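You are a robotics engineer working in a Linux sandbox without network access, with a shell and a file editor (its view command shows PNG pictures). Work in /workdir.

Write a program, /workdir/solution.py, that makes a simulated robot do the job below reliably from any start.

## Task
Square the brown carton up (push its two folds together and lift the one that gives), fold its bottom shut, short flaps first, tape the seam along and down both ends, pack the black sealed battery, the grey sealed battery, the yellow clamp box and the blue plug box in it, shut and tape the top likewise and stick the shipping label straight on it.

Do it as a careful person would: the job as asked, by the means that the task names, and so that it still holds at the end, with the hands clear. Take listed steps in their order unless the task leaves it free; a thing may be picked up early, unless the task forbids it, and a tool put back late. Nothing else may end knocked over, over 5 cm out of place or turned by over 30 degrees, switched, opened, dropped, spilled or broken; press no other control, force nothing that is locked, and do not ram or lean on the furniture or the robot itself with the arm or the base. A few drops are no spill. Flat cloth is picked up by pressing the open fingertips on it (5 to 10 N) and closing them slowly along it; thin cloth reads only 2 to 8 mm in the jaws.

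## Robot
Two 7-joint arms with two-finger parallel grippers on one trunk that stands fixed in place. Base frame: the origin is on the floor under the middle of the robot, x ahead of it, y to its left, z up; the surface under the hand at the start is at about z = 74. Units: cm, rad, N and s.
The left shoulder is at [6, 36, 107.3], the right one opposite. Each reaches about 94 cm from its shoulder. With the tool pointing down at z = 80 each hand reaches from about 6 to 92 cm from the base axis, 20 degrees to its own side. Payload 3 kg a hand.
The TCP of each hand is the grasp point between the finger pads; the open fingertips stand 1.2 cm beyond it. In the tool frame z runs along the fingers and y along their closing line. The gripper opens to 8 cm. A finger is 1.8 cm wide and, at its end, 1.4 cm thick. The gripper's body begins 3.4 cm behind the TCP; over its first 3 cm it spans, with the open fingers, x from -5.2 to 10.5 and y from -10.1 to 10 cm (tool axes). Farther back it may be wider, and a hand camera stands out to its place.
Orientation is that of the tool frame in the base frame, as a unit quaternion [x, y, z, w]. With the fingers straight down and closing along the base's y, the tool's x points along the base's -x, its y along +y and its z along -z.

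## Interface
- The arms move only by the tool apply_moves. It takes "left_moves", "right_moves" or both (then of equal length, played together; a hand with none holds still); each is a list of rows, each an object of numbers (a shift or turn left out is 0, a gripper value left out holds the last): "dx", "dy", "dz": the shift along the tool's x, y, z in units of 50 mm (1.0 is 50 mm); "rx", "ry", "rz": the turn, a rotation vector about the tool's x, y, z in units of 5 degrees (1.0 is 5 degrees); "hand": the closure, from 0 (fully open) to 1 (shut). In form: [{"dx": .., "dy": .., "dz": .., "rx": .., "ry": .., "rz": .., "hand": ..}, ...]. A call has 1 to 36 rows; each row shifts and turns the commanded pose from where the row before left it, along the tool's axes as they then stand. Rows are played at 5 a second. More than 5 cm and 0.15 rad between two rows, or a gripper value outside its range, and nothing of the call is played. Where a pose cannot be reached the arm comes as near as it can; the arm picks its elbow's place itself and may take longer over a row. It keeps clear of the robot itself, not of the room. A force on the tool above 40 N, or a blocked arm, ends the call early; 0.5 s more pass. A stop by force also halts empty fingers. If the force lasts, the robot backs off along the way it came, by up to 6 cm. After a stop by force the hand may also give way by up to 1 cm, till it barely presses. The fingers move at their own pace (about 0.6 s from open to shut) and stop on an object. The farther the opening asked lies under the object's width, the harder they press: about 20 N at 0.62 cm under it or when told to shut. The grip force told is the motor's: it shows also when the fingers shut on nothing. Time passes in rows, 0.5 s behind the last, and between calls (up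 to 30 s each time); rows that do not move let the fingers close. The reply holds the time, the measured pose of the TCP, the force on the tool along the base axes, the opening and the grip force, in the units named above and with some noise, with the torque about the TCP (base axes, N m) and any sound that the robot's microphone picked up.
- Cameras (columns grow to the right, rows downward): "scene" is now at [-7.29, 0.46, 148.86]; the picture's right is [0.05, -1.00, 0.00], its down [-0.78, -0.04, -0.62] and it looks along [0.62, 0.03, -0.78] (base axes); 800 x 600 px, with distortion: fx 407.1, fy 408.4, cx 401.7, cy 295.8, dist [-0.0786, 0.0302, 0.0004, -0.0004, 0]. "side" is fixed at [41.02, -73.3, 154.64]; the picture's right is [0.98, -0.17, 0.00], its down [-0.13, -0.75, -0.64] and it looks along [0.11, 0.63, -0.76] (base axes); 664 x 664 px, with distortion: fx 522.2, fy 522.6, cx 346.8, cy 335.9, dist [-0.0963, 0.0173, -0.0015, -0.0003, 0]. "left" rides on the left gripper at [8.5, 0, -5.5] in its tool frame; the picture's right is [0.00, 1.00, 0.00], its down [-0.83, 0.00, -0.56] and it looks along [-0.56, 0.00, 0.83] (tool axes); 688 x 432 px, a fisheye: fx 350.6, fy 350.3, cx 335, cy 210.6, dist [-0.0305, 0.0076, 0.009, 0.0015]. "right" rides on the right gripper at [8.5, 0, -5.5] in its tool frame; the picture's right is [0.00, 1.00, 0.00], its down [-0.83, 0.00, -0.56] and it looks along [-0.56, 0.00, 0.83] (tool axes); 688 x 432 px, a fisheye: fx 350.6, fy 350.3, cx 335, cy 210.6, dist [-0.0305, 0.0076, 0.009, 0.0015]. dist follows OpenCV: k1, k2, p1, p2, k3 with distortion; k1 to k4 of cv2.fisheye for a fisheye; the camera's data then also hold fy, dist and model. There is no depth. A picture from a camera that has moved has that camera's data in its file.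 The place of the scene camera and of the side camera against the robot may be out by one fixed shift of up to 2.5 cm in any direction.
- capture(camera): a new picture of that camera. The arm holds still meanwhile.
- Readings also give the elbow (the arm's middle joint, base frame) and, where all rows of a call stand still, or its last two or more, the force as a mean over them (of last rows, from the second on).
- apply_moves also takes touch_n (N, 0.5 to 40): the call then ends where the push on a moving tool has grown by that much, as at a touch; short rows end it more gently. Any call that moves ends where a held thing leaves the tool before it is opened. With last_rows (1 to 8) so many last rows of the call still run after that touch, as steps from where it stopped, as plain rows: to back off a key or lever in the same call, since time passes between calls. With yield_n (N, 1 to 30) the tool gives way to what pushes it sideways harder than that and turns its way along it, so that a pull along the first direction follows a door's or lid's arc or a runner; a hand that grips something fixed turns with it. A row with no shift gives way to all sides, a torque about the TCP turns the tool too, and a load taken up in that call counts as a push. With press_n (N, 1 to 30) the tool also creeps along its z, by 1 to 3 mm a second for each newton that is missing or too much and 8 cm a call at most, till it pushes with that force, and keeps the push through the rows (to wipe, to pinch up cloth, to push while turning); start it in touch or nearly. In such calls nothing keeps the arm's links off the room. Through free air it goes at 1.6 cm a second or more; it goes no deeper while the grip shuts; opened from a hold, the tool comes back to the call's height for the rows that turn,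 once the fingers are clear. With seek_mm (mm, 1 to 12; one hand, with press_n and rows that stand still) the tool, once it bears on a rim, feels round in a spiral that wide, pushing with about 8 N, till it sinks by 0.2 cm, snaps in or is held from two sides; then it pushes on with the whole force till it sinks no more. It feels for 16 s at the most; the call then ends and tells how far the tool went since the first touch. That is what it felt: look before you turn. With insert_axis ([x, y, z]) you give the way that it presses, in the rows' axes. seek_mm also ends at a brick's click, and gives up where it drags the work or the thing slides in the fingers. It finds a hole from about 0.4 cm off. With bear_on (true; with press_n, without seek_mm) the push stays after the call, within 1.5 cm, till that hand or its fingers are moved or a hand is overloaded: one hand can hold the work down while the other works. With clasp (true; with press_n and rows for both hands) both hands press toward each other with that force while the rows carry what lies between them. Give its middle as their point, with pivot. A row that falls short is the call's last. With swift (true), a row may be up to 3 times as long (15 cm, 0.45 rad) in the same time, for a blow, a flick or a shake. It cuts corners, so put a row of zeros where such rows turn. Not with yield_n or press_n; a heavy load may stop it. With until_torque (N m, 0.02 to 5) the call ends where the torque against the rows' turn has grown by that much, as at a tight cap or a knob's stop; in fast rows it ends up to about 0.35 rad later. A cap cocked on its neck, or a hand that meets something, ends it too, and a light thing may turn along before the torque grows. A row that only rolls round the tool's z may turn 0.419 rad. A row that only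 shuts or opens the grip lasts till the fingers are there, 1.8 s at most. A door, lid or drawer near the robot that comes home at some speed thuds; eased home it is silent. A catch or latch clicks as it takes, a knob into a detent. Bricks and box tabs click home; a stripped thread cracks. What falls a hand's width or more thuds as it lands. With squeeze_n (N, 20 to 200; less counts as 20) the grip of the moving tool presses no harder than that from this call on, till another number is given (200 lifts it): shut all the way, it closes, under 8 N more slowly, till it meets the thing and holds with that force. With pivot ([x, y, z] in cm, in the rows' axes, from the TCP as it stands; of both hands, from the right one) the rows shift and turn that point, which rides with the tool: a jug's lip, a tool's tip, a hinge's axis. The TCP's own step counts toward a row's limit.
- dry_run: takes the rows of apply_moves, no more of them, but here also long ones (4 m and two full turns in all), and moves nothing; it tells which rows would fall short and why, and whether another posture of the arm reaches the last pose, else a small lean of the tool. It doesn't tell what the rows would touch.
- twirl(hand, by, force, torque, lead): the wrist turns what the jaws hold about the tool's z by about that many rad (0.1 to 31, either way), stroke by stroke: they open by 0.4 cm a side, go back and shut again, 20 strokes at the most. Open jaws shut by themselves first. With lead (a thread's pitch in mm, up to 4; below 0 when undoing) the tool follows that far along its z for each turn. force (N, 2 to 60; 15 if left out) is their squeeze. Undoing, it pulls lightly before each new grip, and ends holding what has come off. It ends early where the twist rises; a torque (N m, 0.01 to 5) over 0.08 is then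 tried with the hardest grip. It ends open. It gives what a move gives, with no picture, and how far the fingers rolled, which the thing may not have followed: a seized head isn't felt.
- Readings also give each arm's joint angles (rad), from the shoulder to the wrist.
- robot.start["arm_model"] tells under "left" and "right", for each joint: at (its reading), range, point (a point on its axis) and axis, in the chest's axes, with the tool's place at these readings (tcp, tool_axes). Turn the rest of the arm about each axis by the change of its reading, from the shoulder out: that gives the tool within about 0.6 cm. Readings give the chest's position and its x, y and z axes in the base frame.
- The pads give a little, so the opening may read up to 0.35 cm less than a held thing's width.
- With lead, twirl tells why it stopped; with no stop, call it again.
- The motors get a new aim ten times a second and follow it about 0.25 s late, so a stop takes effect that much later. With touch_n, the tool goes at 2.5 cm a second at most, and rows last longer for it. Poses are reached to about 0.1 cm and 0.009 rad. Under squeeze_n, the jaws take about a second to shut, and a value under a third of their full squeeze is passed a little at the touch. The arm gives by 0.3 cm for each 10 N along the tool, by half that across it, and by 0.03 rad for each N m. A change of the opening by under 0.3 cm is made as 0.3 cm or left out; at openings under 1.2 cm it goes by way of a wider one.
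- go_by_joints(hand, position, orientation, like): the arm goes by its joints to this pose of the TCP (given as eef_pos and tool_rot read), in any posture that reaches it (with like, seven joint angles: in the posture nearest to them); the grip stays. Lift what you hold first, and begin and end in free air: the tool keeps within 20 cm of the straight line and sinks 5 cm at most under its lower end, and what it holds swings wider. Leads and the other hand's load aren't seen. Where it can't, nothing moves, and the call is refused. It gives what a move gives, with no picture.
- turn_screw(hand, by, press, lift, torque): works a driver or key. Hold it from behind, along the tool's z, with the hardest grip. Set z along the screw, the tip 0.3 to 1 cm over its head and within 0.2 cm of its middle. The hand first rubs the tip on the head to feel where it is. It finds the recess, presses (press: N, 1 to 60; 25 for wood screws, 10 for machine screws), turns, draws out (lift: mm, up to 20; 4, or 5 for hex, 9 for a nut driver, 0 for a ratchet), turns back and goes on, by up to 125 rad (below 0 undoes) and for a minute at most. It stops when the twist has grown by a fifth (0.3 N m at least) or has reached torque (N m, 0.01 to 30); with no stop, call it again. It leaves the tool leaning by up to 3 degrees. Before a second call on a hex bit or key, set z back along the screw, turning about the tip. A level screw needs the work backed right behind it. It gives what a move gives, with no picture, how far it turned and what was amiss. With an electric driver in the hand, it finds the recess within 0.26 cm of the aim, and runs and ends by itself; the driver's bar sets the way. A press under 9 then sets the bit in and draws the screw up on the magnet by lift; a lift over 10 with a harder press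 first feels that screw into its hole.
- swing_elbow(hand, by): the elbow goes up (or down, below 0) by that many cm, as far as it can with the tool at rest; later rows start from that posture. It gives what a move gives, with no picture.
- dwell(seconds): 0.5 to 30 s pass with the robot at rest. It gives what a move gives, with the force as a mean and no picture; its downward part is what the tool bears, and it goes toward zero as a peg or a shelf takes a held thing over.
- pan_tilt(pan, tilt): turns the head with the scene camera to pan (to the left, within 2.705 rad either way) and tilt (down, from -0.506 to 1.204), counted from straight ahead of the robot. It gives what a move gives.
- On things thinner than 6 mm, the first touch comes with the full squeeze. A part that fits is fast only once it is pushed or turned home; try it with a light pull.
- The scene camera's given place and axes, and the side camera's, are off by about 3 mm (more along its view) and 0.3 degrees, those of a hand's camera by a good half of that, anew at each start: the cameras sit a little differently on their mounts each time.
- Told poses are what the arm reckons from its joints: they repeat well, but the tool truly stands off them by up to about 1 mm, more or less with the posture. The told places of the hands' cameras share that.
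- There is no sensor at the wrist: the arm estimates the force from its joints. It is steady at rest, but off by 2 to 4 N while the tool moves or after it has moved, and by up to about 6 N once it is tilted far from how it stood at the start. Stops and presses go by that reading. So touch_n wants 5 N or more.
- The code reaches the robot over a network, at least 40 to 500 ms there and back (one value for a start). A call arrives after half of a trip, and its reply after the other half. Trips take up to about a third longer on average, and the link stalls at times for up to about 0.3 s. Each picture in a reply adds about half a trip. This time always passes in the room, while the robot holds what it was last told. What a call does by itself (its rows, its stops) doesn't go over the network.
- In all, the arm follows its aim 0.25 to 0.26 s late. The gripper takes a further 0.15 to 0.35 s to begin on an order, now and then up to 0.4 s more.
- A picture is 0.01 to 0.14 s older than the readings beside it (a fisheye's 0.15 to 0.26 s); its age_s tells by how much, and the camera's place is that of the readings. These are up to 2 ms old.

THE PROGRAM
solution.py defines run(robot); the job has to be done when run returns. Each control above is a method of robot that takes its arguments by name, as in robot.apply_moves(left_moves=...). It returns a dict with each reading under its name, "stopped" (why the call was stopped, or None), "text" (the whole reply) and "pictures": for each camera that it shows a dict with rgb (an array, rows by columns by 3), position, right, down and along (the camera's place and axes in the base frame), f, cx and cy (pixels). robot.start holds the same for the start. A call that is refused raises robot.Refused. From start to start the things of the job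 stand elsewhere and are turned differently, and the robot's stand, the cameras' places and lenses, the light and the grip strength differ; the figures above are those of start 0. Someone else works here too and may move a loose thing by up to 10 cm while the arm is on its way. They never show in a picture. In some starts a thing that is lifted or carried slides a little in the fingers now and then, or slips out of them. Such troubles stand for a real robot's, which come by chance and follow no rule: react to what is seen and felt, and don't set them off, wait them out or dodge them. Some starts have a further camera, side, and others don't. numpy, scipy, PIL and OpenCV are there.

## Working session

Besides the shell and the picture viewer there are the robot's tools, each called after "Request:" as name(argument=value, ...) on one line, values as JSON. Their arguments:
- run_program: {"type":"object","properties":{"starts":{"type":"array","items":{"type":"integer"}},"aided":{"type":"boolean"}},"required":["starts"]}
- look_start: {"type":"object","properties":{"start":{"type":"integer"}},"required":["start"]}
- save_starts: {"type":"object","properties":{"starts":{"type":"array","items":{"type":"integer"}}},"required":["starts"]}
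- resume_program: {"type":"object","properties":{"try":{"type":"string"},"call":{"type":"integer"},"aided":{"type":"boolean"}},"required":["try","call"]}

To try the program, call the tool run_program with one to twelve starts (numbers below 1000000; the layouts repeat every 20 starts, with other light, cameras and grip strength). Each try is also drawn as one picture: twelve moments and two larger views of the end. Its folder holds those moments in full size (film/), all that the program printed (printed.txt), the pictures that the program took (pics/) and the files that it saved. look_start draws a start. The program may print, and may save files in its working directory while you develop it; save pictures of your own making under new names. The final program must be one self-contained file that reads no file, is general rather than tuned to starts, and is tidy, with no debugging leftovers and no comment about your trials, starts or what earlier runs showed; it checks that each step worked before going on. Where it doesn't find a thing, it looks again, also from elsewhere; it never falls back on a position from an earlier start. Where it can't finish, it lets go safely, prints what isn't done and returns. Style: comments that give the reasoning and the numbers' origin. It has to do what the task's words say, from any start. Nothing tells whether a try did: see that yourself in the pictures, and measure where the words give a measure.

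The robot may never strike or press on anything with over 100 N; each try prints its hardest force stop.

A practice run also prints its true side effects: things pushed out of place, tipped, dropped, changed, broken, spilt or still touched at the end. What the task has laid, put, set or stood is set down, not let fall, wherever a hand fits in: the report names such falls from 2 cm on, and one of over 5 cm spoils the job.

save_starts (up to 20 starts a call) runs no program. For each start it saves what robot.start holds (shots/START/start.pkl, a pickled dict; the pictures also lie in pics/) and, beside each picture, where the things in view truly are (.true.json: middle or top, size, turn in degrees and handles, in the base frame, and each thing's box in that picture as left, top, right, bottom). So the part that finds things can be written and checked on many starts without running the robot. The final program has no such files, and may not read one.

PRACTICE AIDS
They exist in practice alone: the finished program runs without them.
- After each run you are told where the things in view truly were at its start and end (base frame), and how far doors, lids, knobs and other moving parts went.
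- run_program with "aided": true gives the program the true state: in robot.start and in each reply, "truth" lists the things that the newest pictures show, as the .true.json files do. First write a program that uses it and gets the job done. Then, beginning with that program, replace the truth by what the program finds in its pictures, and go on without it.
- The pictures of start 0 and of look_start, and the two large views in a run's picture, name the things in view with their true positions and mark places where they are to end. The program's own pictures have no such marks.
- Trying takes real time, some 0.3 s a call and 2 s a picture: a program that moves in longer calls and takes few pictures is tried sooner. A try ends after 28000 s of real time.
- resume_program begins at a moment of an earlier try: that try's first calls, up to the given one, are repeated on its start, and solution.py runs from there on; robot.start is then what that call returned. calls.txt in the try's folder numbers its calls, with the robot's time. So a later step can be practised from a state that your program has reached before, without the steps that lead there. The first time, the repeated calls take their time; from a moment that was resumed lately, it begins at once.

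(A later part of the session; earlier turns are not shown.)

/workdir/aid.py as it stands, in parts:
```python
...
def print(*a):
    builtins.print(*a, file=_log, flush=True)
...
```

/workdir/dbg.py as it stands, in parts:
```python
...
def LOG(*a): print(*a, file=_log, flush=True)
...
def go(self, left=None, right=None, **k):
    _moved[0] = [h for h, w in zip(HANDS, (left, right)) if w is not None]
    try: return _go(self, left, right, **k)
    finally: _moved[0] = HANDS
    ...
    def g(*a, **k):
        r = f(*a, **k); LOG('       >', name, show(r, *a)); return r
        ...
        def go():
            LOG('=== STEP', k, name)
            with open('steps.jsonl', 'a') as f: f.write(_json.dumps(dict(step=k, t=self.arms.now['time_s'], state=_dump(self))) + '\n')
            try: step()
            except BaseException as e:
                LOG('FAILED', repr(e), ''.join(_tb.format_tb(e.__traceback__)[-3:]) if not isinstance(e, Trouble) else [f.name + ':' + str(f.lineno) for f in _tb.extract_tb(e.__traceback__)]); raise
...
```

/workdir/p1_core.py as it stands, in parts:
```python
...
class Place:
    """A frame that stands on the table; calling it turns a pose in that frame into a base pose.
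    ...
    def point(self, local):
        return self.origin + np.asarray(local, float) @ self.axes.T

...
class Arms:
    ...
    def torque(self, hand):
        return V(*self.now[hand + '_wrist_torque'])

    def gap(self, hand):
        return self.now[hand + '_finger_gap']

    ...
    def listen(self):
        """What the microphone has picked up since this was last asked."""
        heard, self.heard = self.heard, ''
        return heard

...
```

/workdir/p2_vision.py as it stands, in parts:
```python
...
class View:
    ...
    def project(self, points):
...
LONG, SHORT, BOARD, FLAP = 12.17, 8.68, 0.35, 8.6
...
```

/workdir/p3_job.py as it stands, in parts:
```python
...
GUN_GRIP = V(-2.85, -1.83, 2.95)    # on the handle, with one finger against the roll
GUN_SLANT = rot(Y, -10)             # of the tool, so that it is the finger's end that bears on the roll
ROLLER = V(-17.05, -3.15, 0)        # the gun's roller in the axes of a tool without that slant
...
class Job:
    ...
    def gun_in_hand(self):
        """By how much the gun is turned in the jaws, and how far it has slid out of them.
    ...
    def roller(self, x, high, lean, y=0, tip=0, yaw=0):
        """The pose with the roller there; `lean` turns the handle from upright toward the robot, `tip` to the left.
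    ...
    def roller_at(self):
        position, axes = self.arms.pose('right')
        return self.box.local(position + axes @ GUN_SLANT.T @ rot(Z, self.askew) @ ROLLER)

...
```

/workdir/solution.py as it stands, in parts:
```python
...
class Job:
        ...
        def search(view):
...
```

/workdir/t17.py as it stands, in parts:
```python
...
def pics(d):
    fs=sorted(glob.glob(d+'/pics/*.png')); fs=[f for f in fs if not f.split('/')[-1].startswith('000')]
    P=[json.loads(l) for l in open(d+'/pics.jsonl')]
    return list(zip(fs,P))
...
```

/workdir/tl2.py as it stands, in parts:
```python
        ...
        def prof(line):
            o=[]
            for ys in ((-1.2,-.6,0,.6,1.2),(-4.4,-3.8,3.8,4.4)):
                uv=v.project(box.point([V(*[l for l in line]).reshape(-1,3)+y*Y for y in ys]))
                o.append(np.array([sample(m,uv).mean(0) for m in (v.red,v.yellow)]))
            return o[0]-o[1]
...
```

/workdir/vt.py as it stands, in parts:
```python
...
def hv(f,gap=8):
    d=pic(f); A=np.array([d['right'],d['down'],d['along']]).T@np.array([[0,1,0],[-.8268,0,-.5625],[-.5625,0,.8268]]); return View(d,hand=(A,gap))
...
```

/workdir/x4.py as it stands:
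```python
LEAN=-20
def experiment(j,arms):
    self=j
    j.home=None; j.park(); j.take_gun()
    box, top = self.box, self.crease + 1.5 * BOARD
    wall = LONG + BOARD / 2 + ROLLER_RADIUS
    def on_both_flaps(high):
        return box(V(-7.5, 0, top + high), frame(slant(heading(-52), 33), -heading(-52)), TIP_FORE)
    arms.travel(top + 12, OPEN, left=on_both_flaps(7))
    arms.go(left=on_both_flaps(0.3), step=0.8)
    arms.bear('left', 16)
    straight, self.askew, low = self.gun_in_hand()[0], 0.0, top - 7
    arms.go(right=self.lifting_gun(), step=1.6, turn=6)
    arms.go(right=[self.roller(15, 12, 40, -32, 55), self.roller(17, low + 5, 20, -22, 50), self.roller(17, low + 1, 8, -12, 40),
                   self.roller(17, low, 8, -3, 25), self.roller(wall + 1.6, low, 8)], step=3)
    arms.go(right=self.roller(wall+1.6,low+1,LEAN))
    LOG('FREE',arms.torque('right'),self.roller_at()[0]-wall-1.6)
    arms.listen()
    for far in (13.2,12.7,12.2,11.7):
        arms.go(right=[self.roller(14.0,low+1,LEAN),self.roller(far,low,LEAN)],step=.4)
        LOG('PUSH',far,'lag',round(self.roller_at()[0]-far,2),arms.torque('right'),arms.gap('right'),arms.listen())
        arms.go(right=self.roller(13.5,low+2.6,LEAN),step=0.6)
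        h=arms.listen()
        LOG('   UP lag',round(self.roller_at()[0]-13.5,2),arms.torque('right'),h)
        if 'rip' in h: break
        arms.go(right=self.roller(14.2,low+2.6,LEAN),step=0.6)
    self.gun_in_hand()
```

View /workdir/v/a.png

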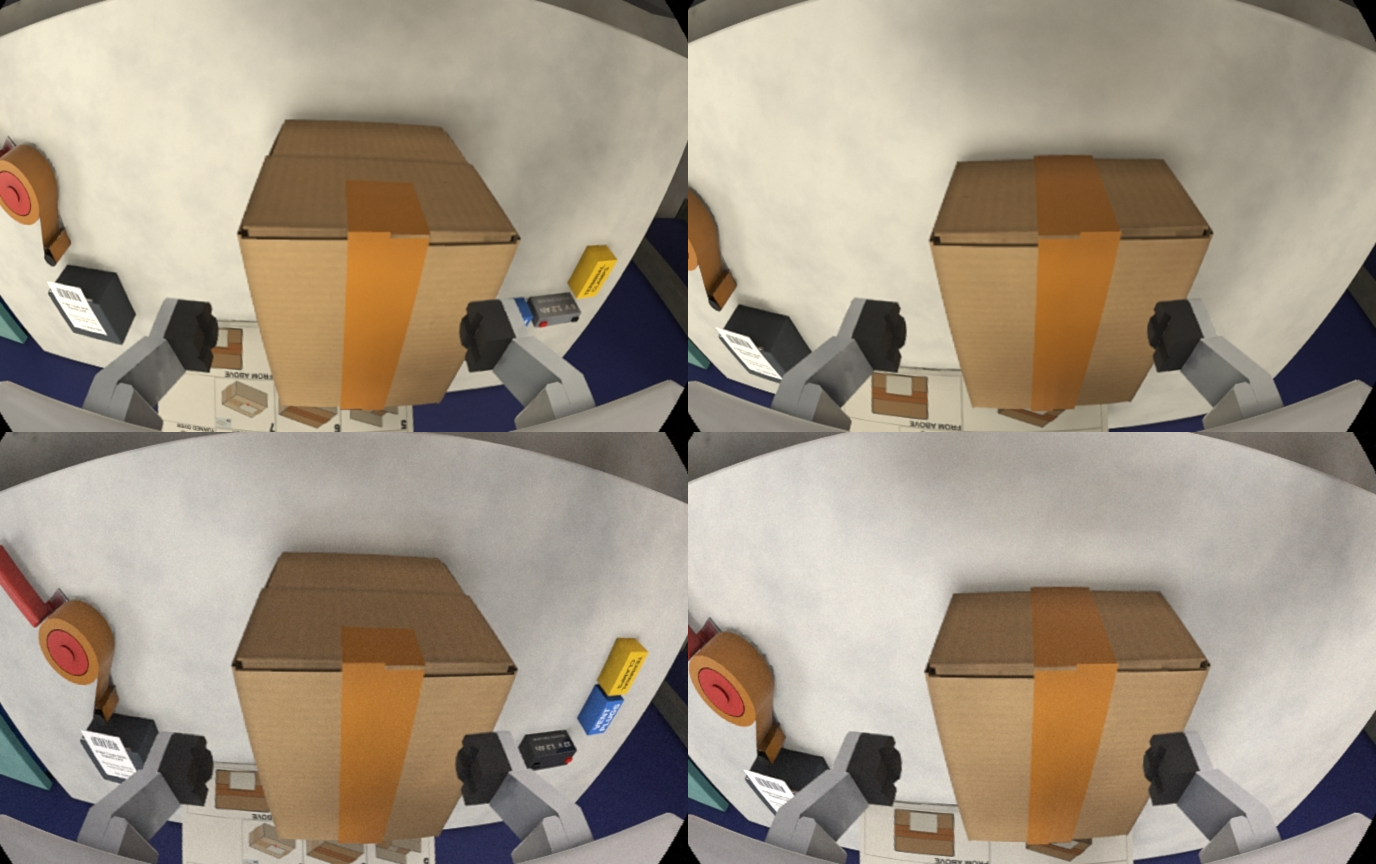

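```bash
cd /workdir && python3 - <<'E'
import re,glob
for d in sorted(glob.glob('runs/0[789]*'))[:]:
    try: L=open(d+'/log.txt').read().split('\n'); S=open(d+'/solution.py').read().split('\n')
    except: continue
    j0=[i for i,l in enumerate(S) if l.startswith('def solid')][0]+1-6
    out=[]
    for i,l in enumerate(L):
        m=re.search(r' (end_tape|run_tape):(\d+).*g2\.\d/(\d+)N.*snap',l)
        if m:
            src=S[int(m[2])+j0-1].strip()
            if 'far' in src: continue
            n=sum(1 for q in L[i-7:i+1] if ':'+m[2]+' ' in q)
            kind='loop%d'%n if 'off' in src else 'LAST' if '-16' in src else 'side' if '3.6' in src else 'down' if '62' in src else src[14:50]
            out.append(m[3]+'N:'+kind)
    if out: print(d[5:],' '.join(out))
E
grep -n -A26 "def end_tape" runs/079_start13/solution.py | tail -18
```

```text
071_start3 23N:[self.roller(x - 2, top - 5.5, 42), 
072_start0 20N:[self.roller(x - 2, top - 5.5, 42), 
072_start1 31N:self.roller(x, sagged - depth, lean) 30N:self.roller(x, sagged - depth, lean) 31N:self.roller(x, sagged - depth, lean)
072_start2 21N:[self.roller(x - 2, top - 5.5, 42),  21N:self.roller(x, sagged - depth, lean) 20N:[self.roller(x - 2, top - 5.5, 42), 
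072_start3 23N:[self.roller(x - 2, top - 5.5, 42),  23N:self.roller(x, sagged - depth, lean) 23N:[self.roller(x - 2, top - 5.5, 42), 
072_start4 42N:self.roller(x, sagged - depth, lean)
072_start6 24N:self.roller(x, sagged - depth, lean) 23N:self.roller(x, sagged - depth, lean) 24N:self.roller(x, sagged - depth, lean)
073_start3 24N:shifted(arms.aim['left'], by) for by
074_start3 23N:loop2
075_start0 20N:loop2 20N:loop2 19N:[self.roller(-5, high, 22), self.rol
075_start10 20N:shifted(arms.aim['left'], by) for by 21N:shifted(arms.aim['left'], by) for by
075_start11 34N:loop3 33N:loop1 34N:loop3
075_start7 22N:loop2 21N:loop1 22N:[self.roller(x - 3, top - 5.5, 38), 
075_start8 42N:loop3 42N:loop1 41N:loop3
075_start9 20N:loop2
079_start12 37N:shifted(arms.aim['left'], by) for by
079_start13 25N:shifted(arms.aim['left'], by) for by 25N:shifted(arms.aim['left'], by) for by 25N:loop1 26N:shifted(arms.aim['left'], by) for by
079_start15 35N:shifted(arms.aim['left'], by) for by 36N:loop1 35N:shifted(arms.aim['left'], by) for by
079_start18 43N:loop3 43N:loop2 44N:loop1 44N:loop3
079_start5 45N:shifted(arms.aim['left'], by) for by 45N:loop1 44N:loop3
088_start32 33N:loop2
088_start37 34N:LAST
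092_start37 34N:loop1
095_start36 32N:loop3
095_start39 41N:loop2 41N:down 41N:loop2
095_start4 41N:loop2 41N:down 41N:loop2
095_start9 21N:LAST 20N:LAST
098_start112 30N:LAST 29N:down 29N:LAST
098_start114 27N:LAST 27N:down 28N:LAST
098_start116 21N:[self.roller(-5, high, 22), self.rol 20N:LAST
098_start117 38N:loop2 38N:down 37N:loop2
098_start119 24N:LAST 24N:LAST 23N:loop1 24N:LAST
098_start120 36N:loop1 37N:down 36N:loop1
```

```bash
cd /workdir && cat vt.py tl2.py | head -60
```

```text
exec(open('p1_core.py').read()+open('p2_vision.py').read())
import json,glob,time,sys
def pic(f):
    d=json.load(open(f[:-4]+'.json')); d['rgb']=cv2.imread(f)[...,::-1].copy(); return d
def hv(f,gap=8):
    d=pic(f); A=np.array([d['right'],d['down'],d['along']]).T@np.array([[0,1,0],[-.8268,0,-.5625],[-.5625,0,.8268]]); return View(d,hand=(A,gap))
def truth(run):
    o={}
    for k,v in json.load(open(run+'/truth.json')).items():
        for t in v or []: o[t['name']]=t
    return o
def draw(view,shapes,k=1):
    im=np.clip(view.rgb*170,0,255).astype(np.uint8)[...,::-1].copy(); im[view.seen<.99]//=2
    if k!=1: im=cv2.resize(im,None,fx=k,fy=k,interpolation=cv2.INTER_CUBIC)
    for f in shapes:
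        *w,n=outline(view,f,2.5)
        for u in view.project(on_edges(f,*w)): cv2.circle(im,tuple(np.round((u+.5)*k-.5).astype(int).tolist()),0,(0,255,0),-1)
    return im
def err(p,t,off=0,per=360): return '%5.1f %5.1f %4.0f'%(p.x-t['centre'][0],p.y-t['centre'][1],wrap(p.yaw-t['yaw']-off,per))
RUNS=sorted(glob.glob('runs/050_*'),key=lambda s:int(s.split('start')[1]))
# tape contrast profiles down the walls in the taped() pictures
exec(open('fs.py').read().split("if __name__")[0])
import os
def pic(f):
    d=json.load(open(f[:-4]+'.json')); d['rgb']=cv2.imread(f)[...,::-1].copy(); return d
def hv(f,gap=8):
    d=pic(f); A=np.array([d['right'],d['down'],d['along']]).T@np.array([[0,1,0],[-.8268,0,-.5625],[-.5625,0,.8268]]); return View(d,hand=(A,gap))
for pre in sys.argv[1:]:
  for d in sorted(glob.glob('runs/'+pre+'*')):
    if not os.path.exists(d+'/pics.jsonl'): continue
    P=[json.loads(l) for l in open(d+'/pics.jsonl')]; F=sorted(glob.glob(d+'/pics/*.png'),key=lambda f:int(os.path.basename(f).split('_')[0]))[-len(P):]
    for f,p in zip(F,P):
        if not p['at'].startswith('taped'): continue
        st=_load(p['state']); box=st['box']; top=st['crease']+1.5*BOARD; end=SIDE[p['cam'][0]]; v=hv(f)
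        def prof(line):
            o=[]
            for ys in ((-1.2,-.6,0,.6,1.2),(-4.4,-3.8,3.8,4.4)):
                uv=v.project(box.point([V(*[l for l in line]).reshape(-1,3)+y*Y for y in ys]))
                o.append(np.array([sample(m,uv).mean(0) for m in (v.red,v.yellow)]))
            return o[0]-o[1]
        w=prof([(end*(LONG+BOARD/2),0,top-z) for z in np.arange(1,8.1,1)]); s=prof([(end*x,0,top) for x in (0,3,6,9,11)])
        print(d[5:].ljust(12),os.path.basename(f)[:3],'far ' if end>0 else 'near','wall r',' '.join('%3.0f'%(100*x) for x in w[0]),'| y',' '.join('%3.0f'%(100*x) for x in w[1]),'| seam r',' '.join('%3.0f'%(100*x) for x in s[0]),'y',' '.join('%3.0f'%(100*x) for x in s[1]))
```

```bash
cd /workdir && python3 - <<'E'
s=open('tl2.py').read()
s=s[:s.index("        w=prof(")]+'''        zs=np.arange(1.5,9.4,.1); w=prof([(end*(LONG+BOARD/2),0,top-z) for z in zs])[0]
        on=w>w[:10].mean()/2
        print(d[5:].ljust(12),'bottom' if st['crease']>15 else 'top   ','far ' if end>0 else 'near','ends at',np.round(zs[1:][on[1:]!=on[:-1]],1))
'''
open('tl3.py','w').write(s)
E
python3 tl3.py 095 098 | awk '{k=$1" "$2; a[k]=a[k]" | "$3; for(i=6;i<=NF;i++) a[k]=a[k]" "$i} END{for(k in a) print k,a[k]}' | sort | cut -c1-200
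```

```text
095_start36 bottom  | far [6.2] | near [6.3]
095_start39 bottom  | far [6.2] | near [7.1]
095_start39 top  | far [] | near []
095_start4 bottom  | far [6.1] | near [6.3]
095_start4 top  | far [] | near []
095_start9 bottom  | far [5.9] | near [4.6]
095_start9 top  | far [] | near [4.7 5.2]
098_start112 bottom  | far [6.2] | near [6.1]
098_start112 top  | far [] | near []
098_start114 bottom  | far [5.9] | near [6.7]
098_start114 top  | far [] | near []
098_start116 bottom  | far [6.] | near [6.1] | far [5.9] | near [6.1] | far [5.8] | near [6.1] | far [5.9] | near [6.2]
098_start117 bottom  | far [5.9] | near [6.3]
098_start117 top  | far [] | near []
098_start119 bottom  | far [6.2] | near [4.1] | far [6.2] | near [4.1] | far [6.3] | near [6.2]
098_start119 top  | far [] | near []
098_start120 bottom  | far [6.2] | near [6.6]
098_start120 top  | far [] | near []
```

```bash
cd /workdir && sed -i 's/GUN_SLANT = rot(Y, -10) /GUN_SLANT = rot(Y, 0)   /' p3_job.py && python3 - <<'E'
s=open('x4.py').read()
s=s[:s.index("    arms.go(right=self.roller(wall+1.6,low+1")].replace('LEAN=-20','LEAN=8').replace('top - 7','top - 5.6')+'''    LOG('FREE',arms.torque('right'),self.roller_at()[0]-wall-1.6)
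    arms.listen()
    for far in np.arange(13.9,11.5,-.15):
        arms.go(right=self.roller(far,low,LEAN),step=.4)
        h=arms.listen()
        LOG('PUSH',round(far,2),'lag',round(self.roller_at()[0]-far,2),arms.torque('right'),arms.gap('right'),h)
        if 'rip' in h: break
    arms.go(right=self.roller(13.9,low+2.6,LEAN),step=0.6)
    LOG('   UP lag',round(self.roller_at()[0]-13.9,2),arms.torque('right'),arms.listen())
    self.gun_in_hand()
'''
open('x4.py','w').write(s)
E
./mk x=x4.py 098_start116 4
```

```text
try 098_start116 call 131
```

Request:
resume_program(try="098_start116", call=131, aided=true)

```text
start 116: the program ran to its end; ended at 368 s after 34 calls; force stops 0; side effects: pk carton back bottom is still touched; pk carton front bottom is still touched; pk gun is still touched; picture: runs/107_start116/film.png
truly, at the start (base frame, cm): brown carton middle [51.6, 8.9, 74.2], turned -57.0 degrees; black sealed battery middle [45.4, 43.0, 76.9], turned -89.0 degrees; brown carton inside top [47.8, 6.5, 82.8], turned -57.0 degrees; grey sealed battery middle [73.4, 20.7, 76.9], turned 62.0 degrees; yellow clamp box middle [75.2, 6.4, 76.0], turned -44.0 degrees; blue plug box middle [69.4, 36.3, 76.2], turned -73.0 degrees; shipping label middle [71.3, -21.8, 81.5], turned -90.0 degrees; brown carton back bottom flap middle [52.9, -10.5, 75.2], turned to 0.0 degrees (shut 90.0, open 0.0); brown carton back wall middle [60.8, -5.4, 75.2], turned to 178.0 degrees (shut 90.0, open 0.0); brown carton front bottom flap middle [43.7, 3.8, 74.2], turned to 0.0 degrees (shut 90.0, open 0.0); brown carton left bottom flap middle [42.1, 7.0, 74.9], turned to 0.0 degrees (shut 90.0, open 0.0); brown carton left wall middle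 [49.7, 11.9, 74.9], turned to 2.0 degrees (shut 90.0, open 0.0); brown carton back top flap middle [68.7, -0.3, 75.2], turned to 0.0 degrees (shut 90.0, open 0.0); red tape gun middle [49.5, -35.6, 76.9], turned 35.0 degrees; brown carton front top flap middle [59.5, 14.0, 74.2], turned to 0.0 degrees (shut 90.0, open 0.0); brown carton left top flap middle [57.2, 16.7, 74.9], turned to 0.0 degrees (shut 90.0, open 0.0)
truly, at the end (base frame, cm): brown carton middle [52.3, 15.6, 87.6], turned 180.0 degrees; black sealed battery middle [74.1, 44.0, 76.9], turned 0.0 degrees; grey sealed battery middle [62.4, 49.9, 76.9], turned 180.0 degrees; yellow clamp box middle [52.1, 50.9, 76.0], turned 0.0 degrees; blue plug box middle [73.0, 31.8, 76.2], turned -90.0 degrees; shipping label middle [71.3, -21.8, 81.5], turned -90.0 degrees; brown carton right bottom flap middle [44.2, 6.8, 92.3], turned to 90.0 degrees (shut 90.0, open 0.0); red tape gun middle [68.6, 7.8, 104.3], turned 16.0 degrees; brown carton right wall middle [39.9, 6.9, 87.6], turned to 88.7 degrees (shut 90.0, open 0.0); brown carton back bottom flap middle [51.9, 2.6, 92.7], turned to 90.3 degrees (shut 90.0, open 0.0); brown carton front bottom flap middle [52.3, 11.3, 92.7], turned to 90.3 degrees (shut 90.0, open 0.0); brown carton back wall middle [51.9, -1.7, 87.6], turned to 91.3 degrees (shut 90.0, open 0.0); brown carton left bottom flap middle [59.9, 7.0, 92.3], turned to 90.0 degrees (shut 90.0, open 0.0); brown carton right top flap middle [39.9, 6.9, 78.6], turned to -0.0 degrees (shut 90.0, open 0.0); brown carton back top flap middle [51.9, -1.6, 78.3], turned to 2.1 degrees (shut 90.0, open 0.0); brown carton front top flap middle [52.3, 15.6, 78.3], turned to 0.3 degrees (shut 90.0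, open 0.0)
truly, parts that move: brown carton back bottom flap turns from 90 (shut) to 0 (open) degrees: 0 at the start, 0 to 90.3 on the way, 90.3 at the end; brown carton back wall turns from 90 (shut) to 0 (open) degrees: 178 at the start, 91.2 to 178 on the way, 91.3 at the end; brown carton front bottom flap turns from 90 (shut) to 0 (open) degrees: 0 at the start, 0 to 90.3 on the way, 90.3 at the end; brown carton left bottom flap turns from 90 (shut) to 0 (open) degrees: 0 at the start, 0 to 90 on the way, 90 at the end; brown carton left wall turns from 90 (shut) to 0 (open) degrees: 2 at the start, 2 to 88.8 on the way, 88.7 at the end; brown carton back top flap turns from 90 (shut) to 0 (open) degrees: 0 at the start, 0 to 2.2 on the way, 2.1 at the end; brown carton front top flap turns from 90 (shut) to 0 (open) degrees: 0 at the start, 0 to 1.9 on the way, 0.3 at the end; brown carton left top flap turns from 90 (shut) to 0 (open) degrees: 0 at the start, 0 to 0 on the way, 0 at the end
```

```bash
cd /workdir && ./lx 'FREE' | grep -v experiment
```

```text
runs/107_start116
FREE [ 0.39 -0.29 -0.12] -0.1022099405441339
PUSH 13.9 lag 0.09 [ 0.26 -0.52 -0.02] 2.21 
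PUSH 13.75 lag 0.25 [ 0.24 -0.67 0.07] 2.21 
PUSH 13.6 lag 0.36 [ 0.3 -0.84 0. ] 2.21 
PUSH 13.45 lag 0.4 [ 0.24 -0.89 -0.06] 2.21 
PUSH 13.3 lag 0.4 [ 0.28 -0.91 -0.05] 2.23 
PUSH 13.15 lag 0.48 [ 0.27 -1.03 -0.11] 2.23 
PUSH 13.0 lag 0.47 [ 0.23 -0.98 -0.12] 2.23 
PUSH 12.85 lag 0.52 [ 0.23 -1.02 -0.13] 2.23 
PUSH 12.7 lag 0.51 [ 0.23 -1.04 -0.18] 2.25 
PUSH 12.55 lag 0.48 [ 0.26 -1.01 -0.18] 2.28 
PUSH 12.4 lag 0.57 [ 0.32 -1. -0.22] 2.28 
PUSH 12.25 lag 0.51 [ 0.35 -1.07 -0.18] 2.3 
PUSH 12.1 lag 0.57 [ 0.38 -1.07 -0.28] 2.3 
PUSH 11.95 lag 0.59 [ 0.4 -1.05 -0.34] 2.32 
PUSH 11.8 lag 0.65 [ 0.39 -1.09 -0.33] 2.35 
PUSH 11.65 lag 0.69 [ 0.4 -1.1 -0.38] 2.35 
PUSH 11.5 lag 0.74 [ 0.45 -1.12 -0.39] 2.37 
 UP lag 0.05 [ 0.27 -0.51 -0.42] 
 368.1 gun_in_han:878 PIC ['right']
 > gun_in_hand [-0.5 0. ]
```

```bash
cd /workdir && sed -i 's/np.arange(13.9,11.5,-.15)/np.arange(14.0,12.4,-.12)/' x4.py && ./mk x=x4.py 098_start117 4
```

```text
try 098_start117 call 119
```

Request:
resume_program(try="098_start117", call=119, aided=true)

```text
start 117: the program ran to its end; ended at 342 s after 31 calls; force stops 0; side effects: pk carton back bottom is still touched; pk carton front bottom is still touched; pk gun is still touched; picture: runs/108_start117/film.png
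truly, at the start (base frame, cm): brown carton middle [58.0, 8.5, 74.2], turned -90.0 degrees; black sealed battery middle [62.9, 36.3, 76.9], turned -64.0 degrees; brown carton inside top [53.5, 8.5, 82.8], turned -90.0 degrees; grey sealed battery middle [57.7, 46.6, 76.9], turned 5.0 degrees; yellow clamp box middle [77.5, 18.4, 76.0], turned 23.0 degrees; blue plug box middle [76.4, 39.7, 76.2], turned -89.0 degrees; shipping label middle [75.5, -30.0, 81.5], turned -90.0 degrees; brown carton back bottom flap middle [48.6, -8.5, 75.2], turned to 0.0 degrees (shut 90.0, open 0.0); brown carton right bottom flap middle [49.0, -12.0, 74.5], turned to -0.0 degrees (shut 90.0, open 0.0); brown carton back wall middle [58.0, -8.5, 75.2], turned to 178.0 degrees (shut 90.0, open 0.0); brown carton right wall middle [58.0, -12.0, 74.5], turned to 2.0 degrees (shut 90.0, open 0.0); brown carton front bottom flap middle [48.6, 8.5, 74.2], turned to 0.0 degrees (shut 90.0, open 0.0); brown carton left bottom flap middle [49.0, 12.0, 74.9], turned to 0.0 degrees (shut 90.0, open 0.0); brown carton back top flap middle [67.4, -8.5, 75.2], turned to 0.0 degrees (shut 90.0, open 0.0); brown carton right top flap middle [67.0, -12.0, 74.5], turned to -0.0 degrees (shut 90.0, open 0.0); brown carton left wall middle [58.0, 12.0, 74.9], turned to 2.0 degrees (shut 90.0, open 0.0)
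truly, at the end (base frame, cm): brown carton middle [52.5, 15.8, 87.6], turned 180.0 degrees; black sealed battery middle [69.0, 46.9, 76.9], turned -90.0 degrees; grey sealed battery middle [72.1, 30.8, 76.9], turned -90.0 degrees; yellow clamp box middle [57.0, 49.0, 76.0], turned 0.0 degrees; blue plug box middle [76.4, 39.7, 76.2], turned -89.0 degrees; shipping label middle [75.5, -30.0, 81.5], turned -90.0 degrees; brown carton right bottom flap middle [44.3, 7.1, 92.3], turned to 90.0 degrees (shut 90.0, open 0.0); red tape gun middle [68.8, 7.1, 104.4], turned 0.0 degrees; brown carton back bottom flap middle [51.9, 2.8, 92.7], turned to 90.3 degrees (shut 90.0, open 0.0); brown carton right wall middle [40.0, 7.2, 87.6], turned to 88.3 degrees (shut 90.0, open 0.0); brown carton front bottom flap middle [52.4, 11.5, 92.7], turned to 90.3 degrees (shut 90.0, open 0.0); brown carton back wall middle [51.9, -1.5, 87.6], turned to 91.7 degrees (shut 90.0, open 0.0); brown carton left bottom flap middle [60.0, 7.2, 92.3], turned to 90.0 degrees (shut 90.0, open 0.0); brown carton right top flap middle [40.0, 7.2, 78.6], turned to -0.0 degrees (shut 90.0, open 0.0); brown carton back top flap middle [51.9, -1.4, 78.3], turned to 1.8 degrees (shut 90.0, open 0.0); brown carton left wall middle [64.4, 7.1, 87.6], turned to 88.3 degrees (shut 90.0, open 0.0)
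truly, parts that move: brown carton back bottom flap turns from 90 (shut) to 0 (open) degrees: 0 at the start, 0 to 90.3 on the way, 90.3 at the end; brown carton right bottom flap turns from 90 (shut) to 0 (open) degrees: -0 at the start, -0 to 90 on the way, 90 at the end; brown carton back wall turns from 90 (shut) to 0 (open) degrees: 178 at the start, 91.6 to 178 on the way, 91.7 at the end; brown carton right wall turns from 90 (shut) to 0 (open) degrees: 2 at the start, 2 to 88.4 on the way, 88.3 at the end; brown carton front bottom flap turns from 90 (shut) to 0 (open) degrees: 0 at the start, 0 to 90.3 on the way, 90.3 at the end; brown carton left bottom flap turns from 90 (shut) to 0 (open) degrees: 0 at the start, 0 to 90 on the way, 90 at the end; brown carton back top flap turns from 90 (shut) to 0 (open) degrees: 0 at the start, 0 to 1.9 on the way, 1.8 at the end; brown carton right top flap turns from 90 (shut) to 0 (open) degrees: -0 at the start, -0 to -0 on the way, -0 at the end
```

```bash
cd /workdir && ./lx 'FREE' | grep -v experiment
```

```text
runs/108_start117
FREE [0.47 0.16 0.79] -0.017100045679269815
PUSH 14.0 lag -0.0 [0.59 0.03 0.59] 2.18 
PUSH 13.88 lag -0.03 [0.57 0.04 0.57] 2.18 
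PUSH 13.76 lag 0.1 [ 0.5 -0.1 0.68] 2.18 
PUSH 13.64 lag 0.2 [ 0.47 -0.44 0.63] 2.18 
PUSH 13.52 lag 0.3 [ 0.64 -0.45 0.61] 2.18 
PUSH 13.4 lag 0.4 [ 0.59 -0.5 0.66] 2.18 
PUSH 13.28 lag 0.5 [ 0.5 -0.72 0.6 ] 2.18 
PUSH 13.16 lag 0.57 [ 0.53 -0.9 0.65] 2.18 
PUSH 13.04 lag 0.6 [ 0.43 -0.89 0.72] 2.21 
PUSH 12.92 lag 0.69 [ 0.38 -0.93 0.66] 2.21 
PUSH 12.8 lag 0.7 [ 0.4 -0.91 0.7 ] 2.21 
PUSH 12.68 lag 0.79 [ 0.48 -0.96 0.68] 2.21 
PUSH 12.56 lag 0.85 [ 0.52 -1.14 0.75] 2.21 
PUSH 12.44 lag 0.9 [ 0.58 -1.09 0.63] 2.21 
 UP lag -0.13 [0.28 0.06 0.55] rip
 342.0 gun_in_han:878 PIC ['right']
 > gun_in_hand [1.1 0. ]
```

```bash
cd /workdir && cat > /tmp/g.py <<'E'
exec(open('vt.py').read())
ims=[]
for d,k in (('runs/098_start116',0),('runs/098_start112',0)):
    P=[json.loads(l) for l in open(d+'/pics.jsonl')]; F=sorted(glob.glob(d+'/pics/*.png'),key=lambda f:int(f.split('/')[-1].split('_')[0]))[-len(P):]
    f,p=[(f,p) for f,p in zip(F,P) if p['at'].startswith('see_gun' if not ims else 'taped') and p['cam']==['right']][0]
    t=[t for t in p['truth'] if t['name']=='red tape gun'][0]; g=Place(*t['centre'][:2],t['yaw']); v=hv(f)
    for z in (0.4,):
        xs,ys=np.meshgrid(np.arange(-6,18,.04),np.arange(8,-9,-.04))
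        uv=v.project(g.point(np.dstack([xs,ys,xs*0+z]))).astype(np.float32)
        im=cv2.remap(cv2.imread(f),uv[...,0],uv[...,1],cv2.INTER_CUBIC)
        for x in range(-5,18,5): cv2.line(im,(int((x+6)/.04),0),(int((x+6)/.04),425),(0,255,0),1)
        for y in (-5,0,5): cv2.line(im,(0,int((8-y)/.04)),(600,int((8-y)/.04)),(0,255,0),1)
        ims.append(im)
cv2.imwrite('v/a.png',np.hstack(ims))
E
python3 /tmp/g.py
```

```text
Traceback (most recent call last):
  File "/tmp/g.py", line 6, in <module>
    t=[t for t in p['truth'] if t['name']=='red tape gun'][0]; g=Place(*t['centre'][:2],t['yaw']); v=hv(f)
      ~~~~~~~~~~~~~~~~~~~~~~~~~~~~~~~~~~~~~~~~~~~~~~~~~~~~^^^
IndexError: list index out of range
```

View /workdir/v/a.png

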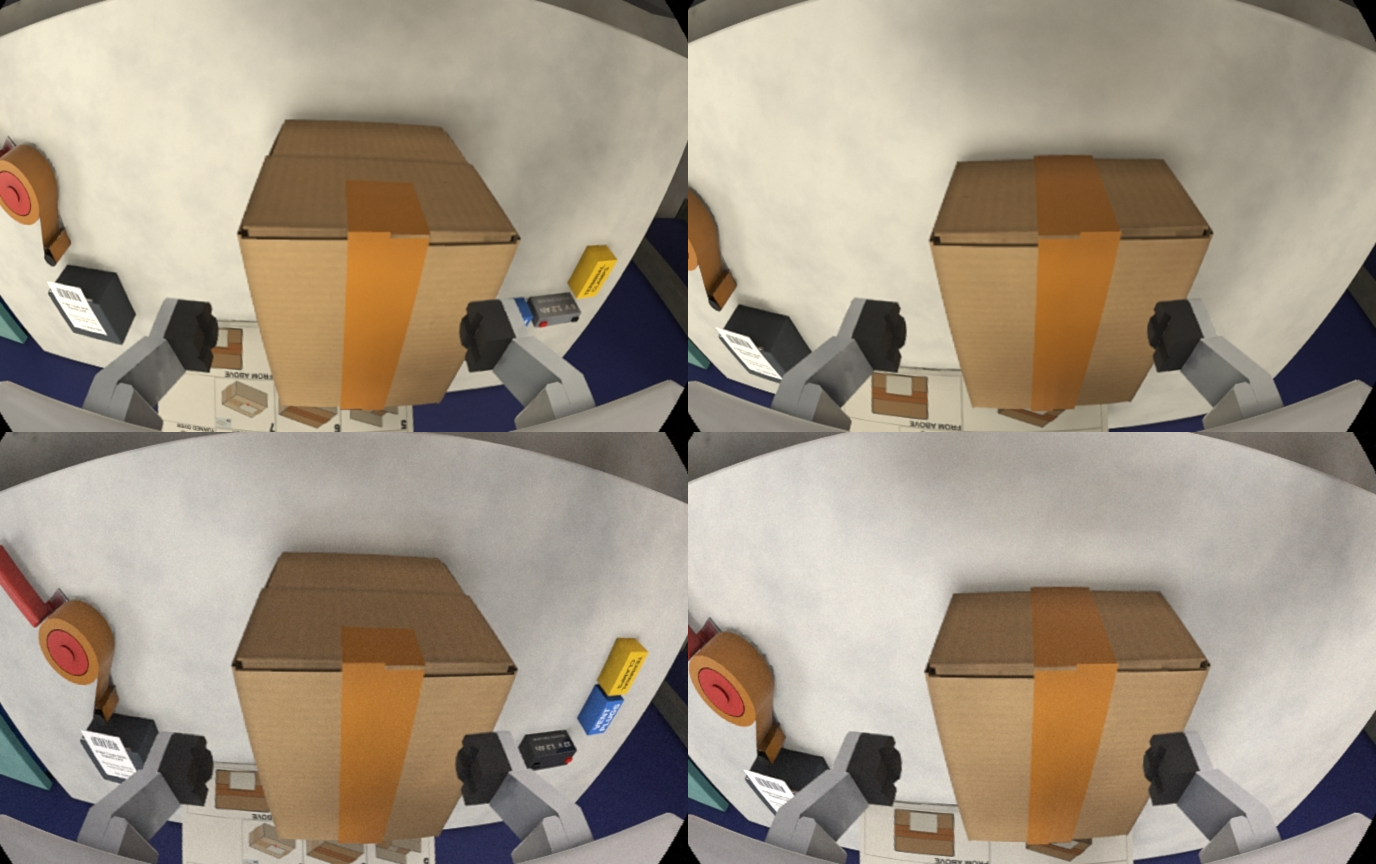

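```bash
cd /workdir && cat > /tmp/g.py <<'E'
exec(open('vt.py').read())
ims=[]
for d in ('runs/098_start116','runs/098_start112'):
    P=[json.loads(l) for l in open(d+'/pics.jsonl')]; F=sorted(glob.glob(d+'/pics/*.png'),key=lambda f:int(f.split('/')[-1].split('_')[0]))[-len(P):]
    f,p=[(f,p) for f,p in zip(F,P) if p['at'].startswith('see_gun') and p['cam']==['right']][0]
    if ims: f=d+'/pics/000_right.png'
    t=[t for t in p['truth'] if t['name']=='red tape gun'][0]; g=Place(*t['centre'][:2],t['yaw']); v=hv(f)
    xs,ys=np.meshgrid(np.arange(-6,18,.04),np.arange(8,-9,-.04))
    uv=v.project(g.point(np.dstack([xs,ys,xs*0+.4]))).astype(np.float32)
    im=cv2.remap(cv2.imread(f),uv[...,0],uv[...,1],cv2.INTER_CUBIC)
    for x in range(-5,18,5): cv2.line(im,(int((x+6)/.04),0),(int((x+6)/.04),425),(0,255,0),1)
    for y in (-5,0,5): cv2.line(im,(0,int((8-y)/.04)),(600,int((8-y)/.04)),(0,255,0),1)
    ims.append(im)
cv2.imwrite('v/a.png',np.hstack(ims))
E
python3 /tmp/g.py
```

```text
(no output)
```

View /workdir/v/a.png

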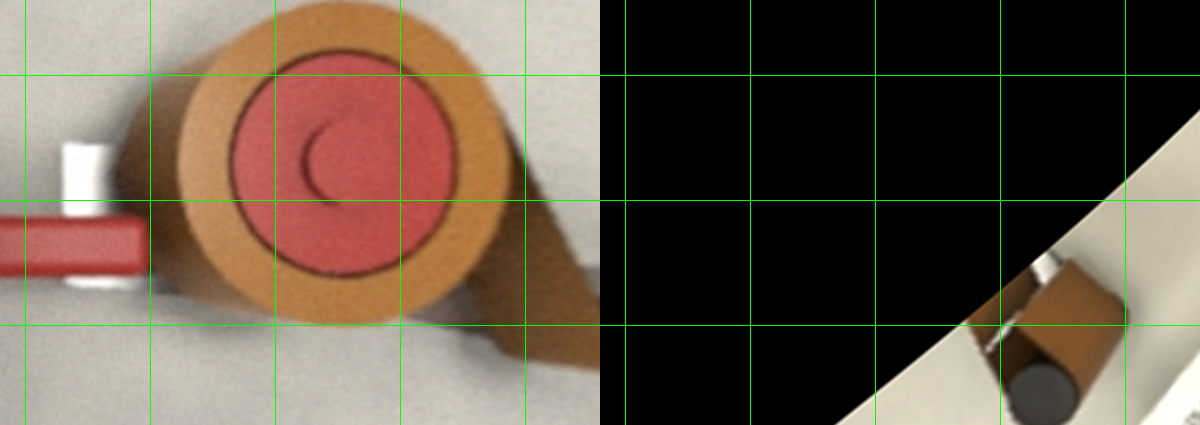

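```bash
cd /workdir && sed -i 's/GUN_SLANT = rot(Y, 0)   /GUN_SLANT = rot(Y, -10) /' p3_job.py && python3 - <<'E'
s=open('x4.py').read()
s=s[:s.index("    LOG('FREE'")].replace('LEAN=8','LEAN=2; YAW=-4').replace('top - 5.6','top - 6.5')+'''    arms.go(right=self.roller(wall+.8,low,LEAN,0,0,YAW))
    LOG('FREE',arms.torque('right'),self.roller_at()[0]-wall-.8)
    arms.listen()
    for k,far in enumerate(np.arange(13.5,11.8,-.2)):
        arms.go(right=self.roller(far,low+.7*k,LEAN,0,0,YAW),step=.4)
        h=arms.listen()
        LOG('PUSH',round(far,2),'lag',round(self.roller_at()[0]-far,2),arms.torque('right'),arms.gap('right'),h)
        if 'rip' in h: break
    self.gun_in_hand()
'''
open('x4.py','w').write(s)
E
./mk x=x4.py 098_start116 4
```

```text
try 098_start116 call 131
```

Request:
resume_program(try="098_start116", call=131, aided=false)

```text
start 116: the program ran to its end; ended at 357 s after 21 calls; force stops 0; side effects: pk carton back bottom is still touched; pk carton front bottom is still touched; pk gun is still touched; picture: runs/109_start116/film.png
truly, at the start (base frame, cm): brown carton middle [51.6, 8.9, 74.2], turned -57.0 degrees; black sealed battery middle [45.4, 43.0, 76.9], turned -89.0 degrees; brown carton inside top [47.8, 6.5, 82.8], turned -57.0 degrees; grey sealed battery middle [73.4, 20.7, 76.9], turned 62.0 degrees; yellow clamp box middle [75.2, 6.4, 76.0], turned -44.0 degrees; blue plug box middle [69.4, 36.3, 76.2], turned -73.0 degrees; shipping label middle [71.3, -21.8, 81.5], turned -90.0 degrees; brown carton back bottom flap middle [52.9, -10.5, 75.2], turned to 0.0 degrees (shut 90.0, open 0.0); brown carton back wall middle [60.8, -5.4, 75.2], turned to 178.0 degrees (shut 90.0, open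 0.0); brown carton front bottom flap middle [43.7, 3.8, 74.2], turned to 0.0 degrees (shut 90.0, open 0.0); brown carton left bottom flap middle [42.1, 7.0, 74.9], turned to 0.0 degrees (shut 90.0, open 0.0); brown carton left wall middle [49.7, 11.9, 74.9], turned to 2.0 degrees (shut 90.0, open 0.0); brown carton back top flap middle [68.7, -0.3, 75.2], turned to 0.0 degrees (shut 90.0, open 0.0); red tape gun middle [49.5, -35.6, 76.9], turned 35.0 degrees; brown carton front top flap middle [59.5, 14.0, 74.2], turned to 0.0 degrees (shut 90.0, open 0.0); brown carton left top flap middle [57.2, 16.7, 74.9], turned to 0.0 degrees (shut 90.0, open 0.0)
truly, at the end (base frame, cm): brown carton middle [52.2, 15.7, 87.6], turned 180.0 degrees; black sealed battery middle [74.1, 44.0, 76.9], turned 0.0 degrees; brown carton inside top [52.2, 7.0, 92.1], turned 180.0 degrees; grey sealed battery middle [62.4, 49.9, 76.9], turned 180.0 degrees; yellow clamp box middle [52.1, 50.9, 76.0], turned 0.0 degrees; blue plug box middle [73.0, 31.8, 76.2], turned -90.0 degrees; shipping label middle [71.3, -21.8, 81.5], turned -90.0 degrees; brown carton right bottom flap middle [44.2, 6.9, 92.3], turned to 90.0 degrees (shut 90.0, open 0.0); red tape gun middle [69.3, 7.1, 102.9], turned -4.0 degrees; brown carton right wall middle [39.9, 7.0, 87.6], turned to 88.7 degrees (shut 90.0, open 0.0); brown carton back bottom flap middle [51.8, 2.6, 92.7], turned to 90.3 degrees (shut 90.0, open 0.0); brown carton front bottom flap middle [52.2, 11.4, 92.7], turned to 90.3 degrees (shut 90.0, open 0.0); brown carton back wall middle [51.8, -1.7, 87.6], turned to 91.3 degrees (shut 90.0, open 0.0); brown carton left bottom flap middle [59.9, 7.1, 92.3], turned to 90.0 degrees (shut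 90.0, open 0.0); brown carton right top flap middle [39.9, 7.1, 78.6], turned to -0.0 degrees (shut 90.0, open 0.0); brown carton left wall middle [64.2, 6.9, 87.6], turned to 88.7 degrees (shut 90.0, open 0.0)
truly, parts that move: brown carton back bottom flap turns from 90 (shut) to 0 (open) degrees: 0 at the start, 0 to 90.3 on the way, 90.3 at the end; brown carton back wall turns from 90 (shut) to 0 (open) degrees: 178 at the start, 91.2 to 178 on the way, 91.3 at the end; brown carton front bottom flap turns from 90 (shut) to 0 (open) degrees: 0 at the start, 0 to 90.3 on the way, 90.3 at the end; brown carton left bottom flap turns from 90 (shut) to 0 (open) degrees: 0 at the start, 0 to 90 on the way, 90 at the end; brown carton left wall turns from 90 (shut) to 0 (open) degrees: 2 at the start, 2 to 88.8 on the way, 88.7 at the end; brown carton back top flap turns from 90 (shut) to 0 (open) degrees: 0 at the start, 0 to 2 on the way, 2 at the end; brown carton front top flap turns from 90 (shut) to 0 (open) degrees: 0 at the start, 0 to 1.9 on the way, 1.9 at the end; brown carton left top flap turns from 90 (shut) to 0 (open) degrees: 0 at the start, 0 to 0 on the way, 0 at the end
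```

```bash
cd /workdir && ./lx 'FREE' | grep -v experiment
```

```text
runs/109_start116
FREE [ 0.28 -0.28 -0.2 ] -0.09075874901978165
PUSH 13.5 lag 0.42 [ 0.16 -0.78 -0.07] 2.21 
PUSH 13.3 lag 0.45 [ 0.3 -0.81 -0.16] 2.21 
PUSH 13.1 lag 0.48 [ 0.23 -0.84 -0.12] 2.23 
PUSH 12.9 lag 0.46 [ 0.32 -0.96 -0.02] 2.23 rip
 356.6 gun_in_han:878 PIC ['right']
 > gun_in_hand [-2.1 0. ]
```

```bash
cd /workdir && grep -A24 "^        near = corner" runs/075_start9/solution.py | cut -c1-170; awk '/> take_gun/{n++} n==1' runs/075_start9/log.txt | awk '/> feel \(array\(\[-12/{n++} n>=1' | sed -E 's/B\[[^ ]* //; s/w=[89].//; s/J\[.*\]//; s/ +/ /g' | head -9 | cut -c1-130;  awk '/> take_gun/{n++} n==1' runs/098_start117/log.txt | awk '/> feel \(array\(\[-12/{n++} n>=1' | sed -E 's/B\[[^ ]* //; s/w=[89].//; s/J\[.*\]//; s/ +/ /g' | head -7 | cut -c1-130
```

```text
        near = corner - 2 * LONG - BOARD
        arms.go(right=[self.roller(-5, high, 22), self.roller(near, high + 0.05, 55), self.roller(near - 1.0, high - 0.1, 60),
                       self.roller(near - 1.8, high - 1.0, 65), self.roller(near - 1.9, top - 1.5, 65)], step=0.7, turn=3)
        x = self.feel(V(near - 1.9, 0, top - 1.5), X, 65, 0.35, 1.7)[0][0]
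        reckoned = self.roller_at()
        sagged = 2 * top - 1.5 - reckoned[2]                # the aim that puts the roller level with the top
        # A weak grip has been prised by up to 8 degrees now, which would leave the blade above the wall.
        self.askew = self.handle_angle() - straight
        x += self.roller_at()[0] - reckoned[0]
        # At a lean of 43 degrees the blade meets the wall. Tilting on about the blade lifts the roller
        # off, which draws the tape taut over the teeth.
        for depth, (off, lean) in itertools.product((5.9, 6.3), ((0, 62), (0, 43), (0.3, 40), (0.9, 37), (1.6, 34), (2.4, 33))):
            arms.go(right=self.roller(x - off, sagged - depth, lean), step=0.7, turn=3)
            if 'snap' in arms.heard and lean < 50:
                break
        arms.go(right=[self.roller(x - 3, top - 5.5, 38), self.roller(x - 4.5, top - 3, 35), self.roller(-18, top + 3, 35, -4)], step=1)
        arms.settle('left')
        arms.go(left=[shifted(arms.aim['left'], by) for by in (5 * Z, 8 * Z + 12 * Y, 8 * Z + 16 * Y)],
                right=[self.roller(-16, top + 5, 35, -8), self.roller(-9, top + 7, 25, -17), self.roller(10, 18, 8, -24)], step=3.5)

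    def taped(self):
        """Looks at the seam and at 4.5 cm of each end wall below it."""
        top, shares = self.crease + 1.5 * BOARD, []
        self.see_box(SHUT)
        self.arms.travel(top + 12, may_stop=True,
 > feel (array([-12.46, 0. , 17.32]), np.False_, array([-12.81, 0.11, 16.8 ]))
 419.9 handle_ang:741 PIC ['right']
 > handle_angle 5.9
 422.1 run_tape:834 R[25.3,8.5,98.0] F[-3,-1,-2] g2.4/21N Gh[-0.5,-0.4,0.0]/1/t90 ft=-3 
 424.6 run_tape:834 R[29.6,8.4,101.8] F[-2,-1,-2] g2.4/20N Gh[-0.5,-0.4,0.0]/0/t90 ft=-3 snap 
 428.0 run_tape:837 R[26.8,4.4,111.5] F[0,-1,-2] g2.3/20N Gh[-0.5,-0.3,0.1]/1/t91 ft=-3 
 431.6 run_tape:839 L[50.0,29.8,101.7] F[1,3,-0] g8.0 R[62.5,-15.9,109.2] F[0,-0,-2] g2.2/21N Gh[-0.5,-0.1,-0.0]/4/t91 
 435.0 return_gun:732 R[45.6,-26.3,95.1] F[-1,1,-2] g2.2/20N Gh[-0.5,-0.1,0.1]/1/t91 
 443.0 return_gun:733 R[38.2,-36.4,77.6] F[-0,0,-4] g2.2/21N Gh[-0.4,-0.1,0.1]/43/t2 
 > feel (array([-12.44, 0. , 18.02]), np.True_, array([-12.95, 0.19, 17.74]))
 371.6 gun_in_han:876 PIC ['right']
 > gun_in_hand [2.6 0. ]
 374.0 end_tape:988 R[25.5,7.2,96.7] F[-7,-2,-0] g2.3/37N ft=-2 rip 
 376.4 end_tape:993 R[29.8,7.1,100.8] F[-5,-0,-0] g2.3/37N 
 377.2 end_tape:993 R[30.2,7.1,101.2] F[-5,-2,1] g2.3/38N snap 
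 379.2 end_tape:997 R[27.6,4.1,103.2] F[1,-2,-0] g2.2/37N 
```

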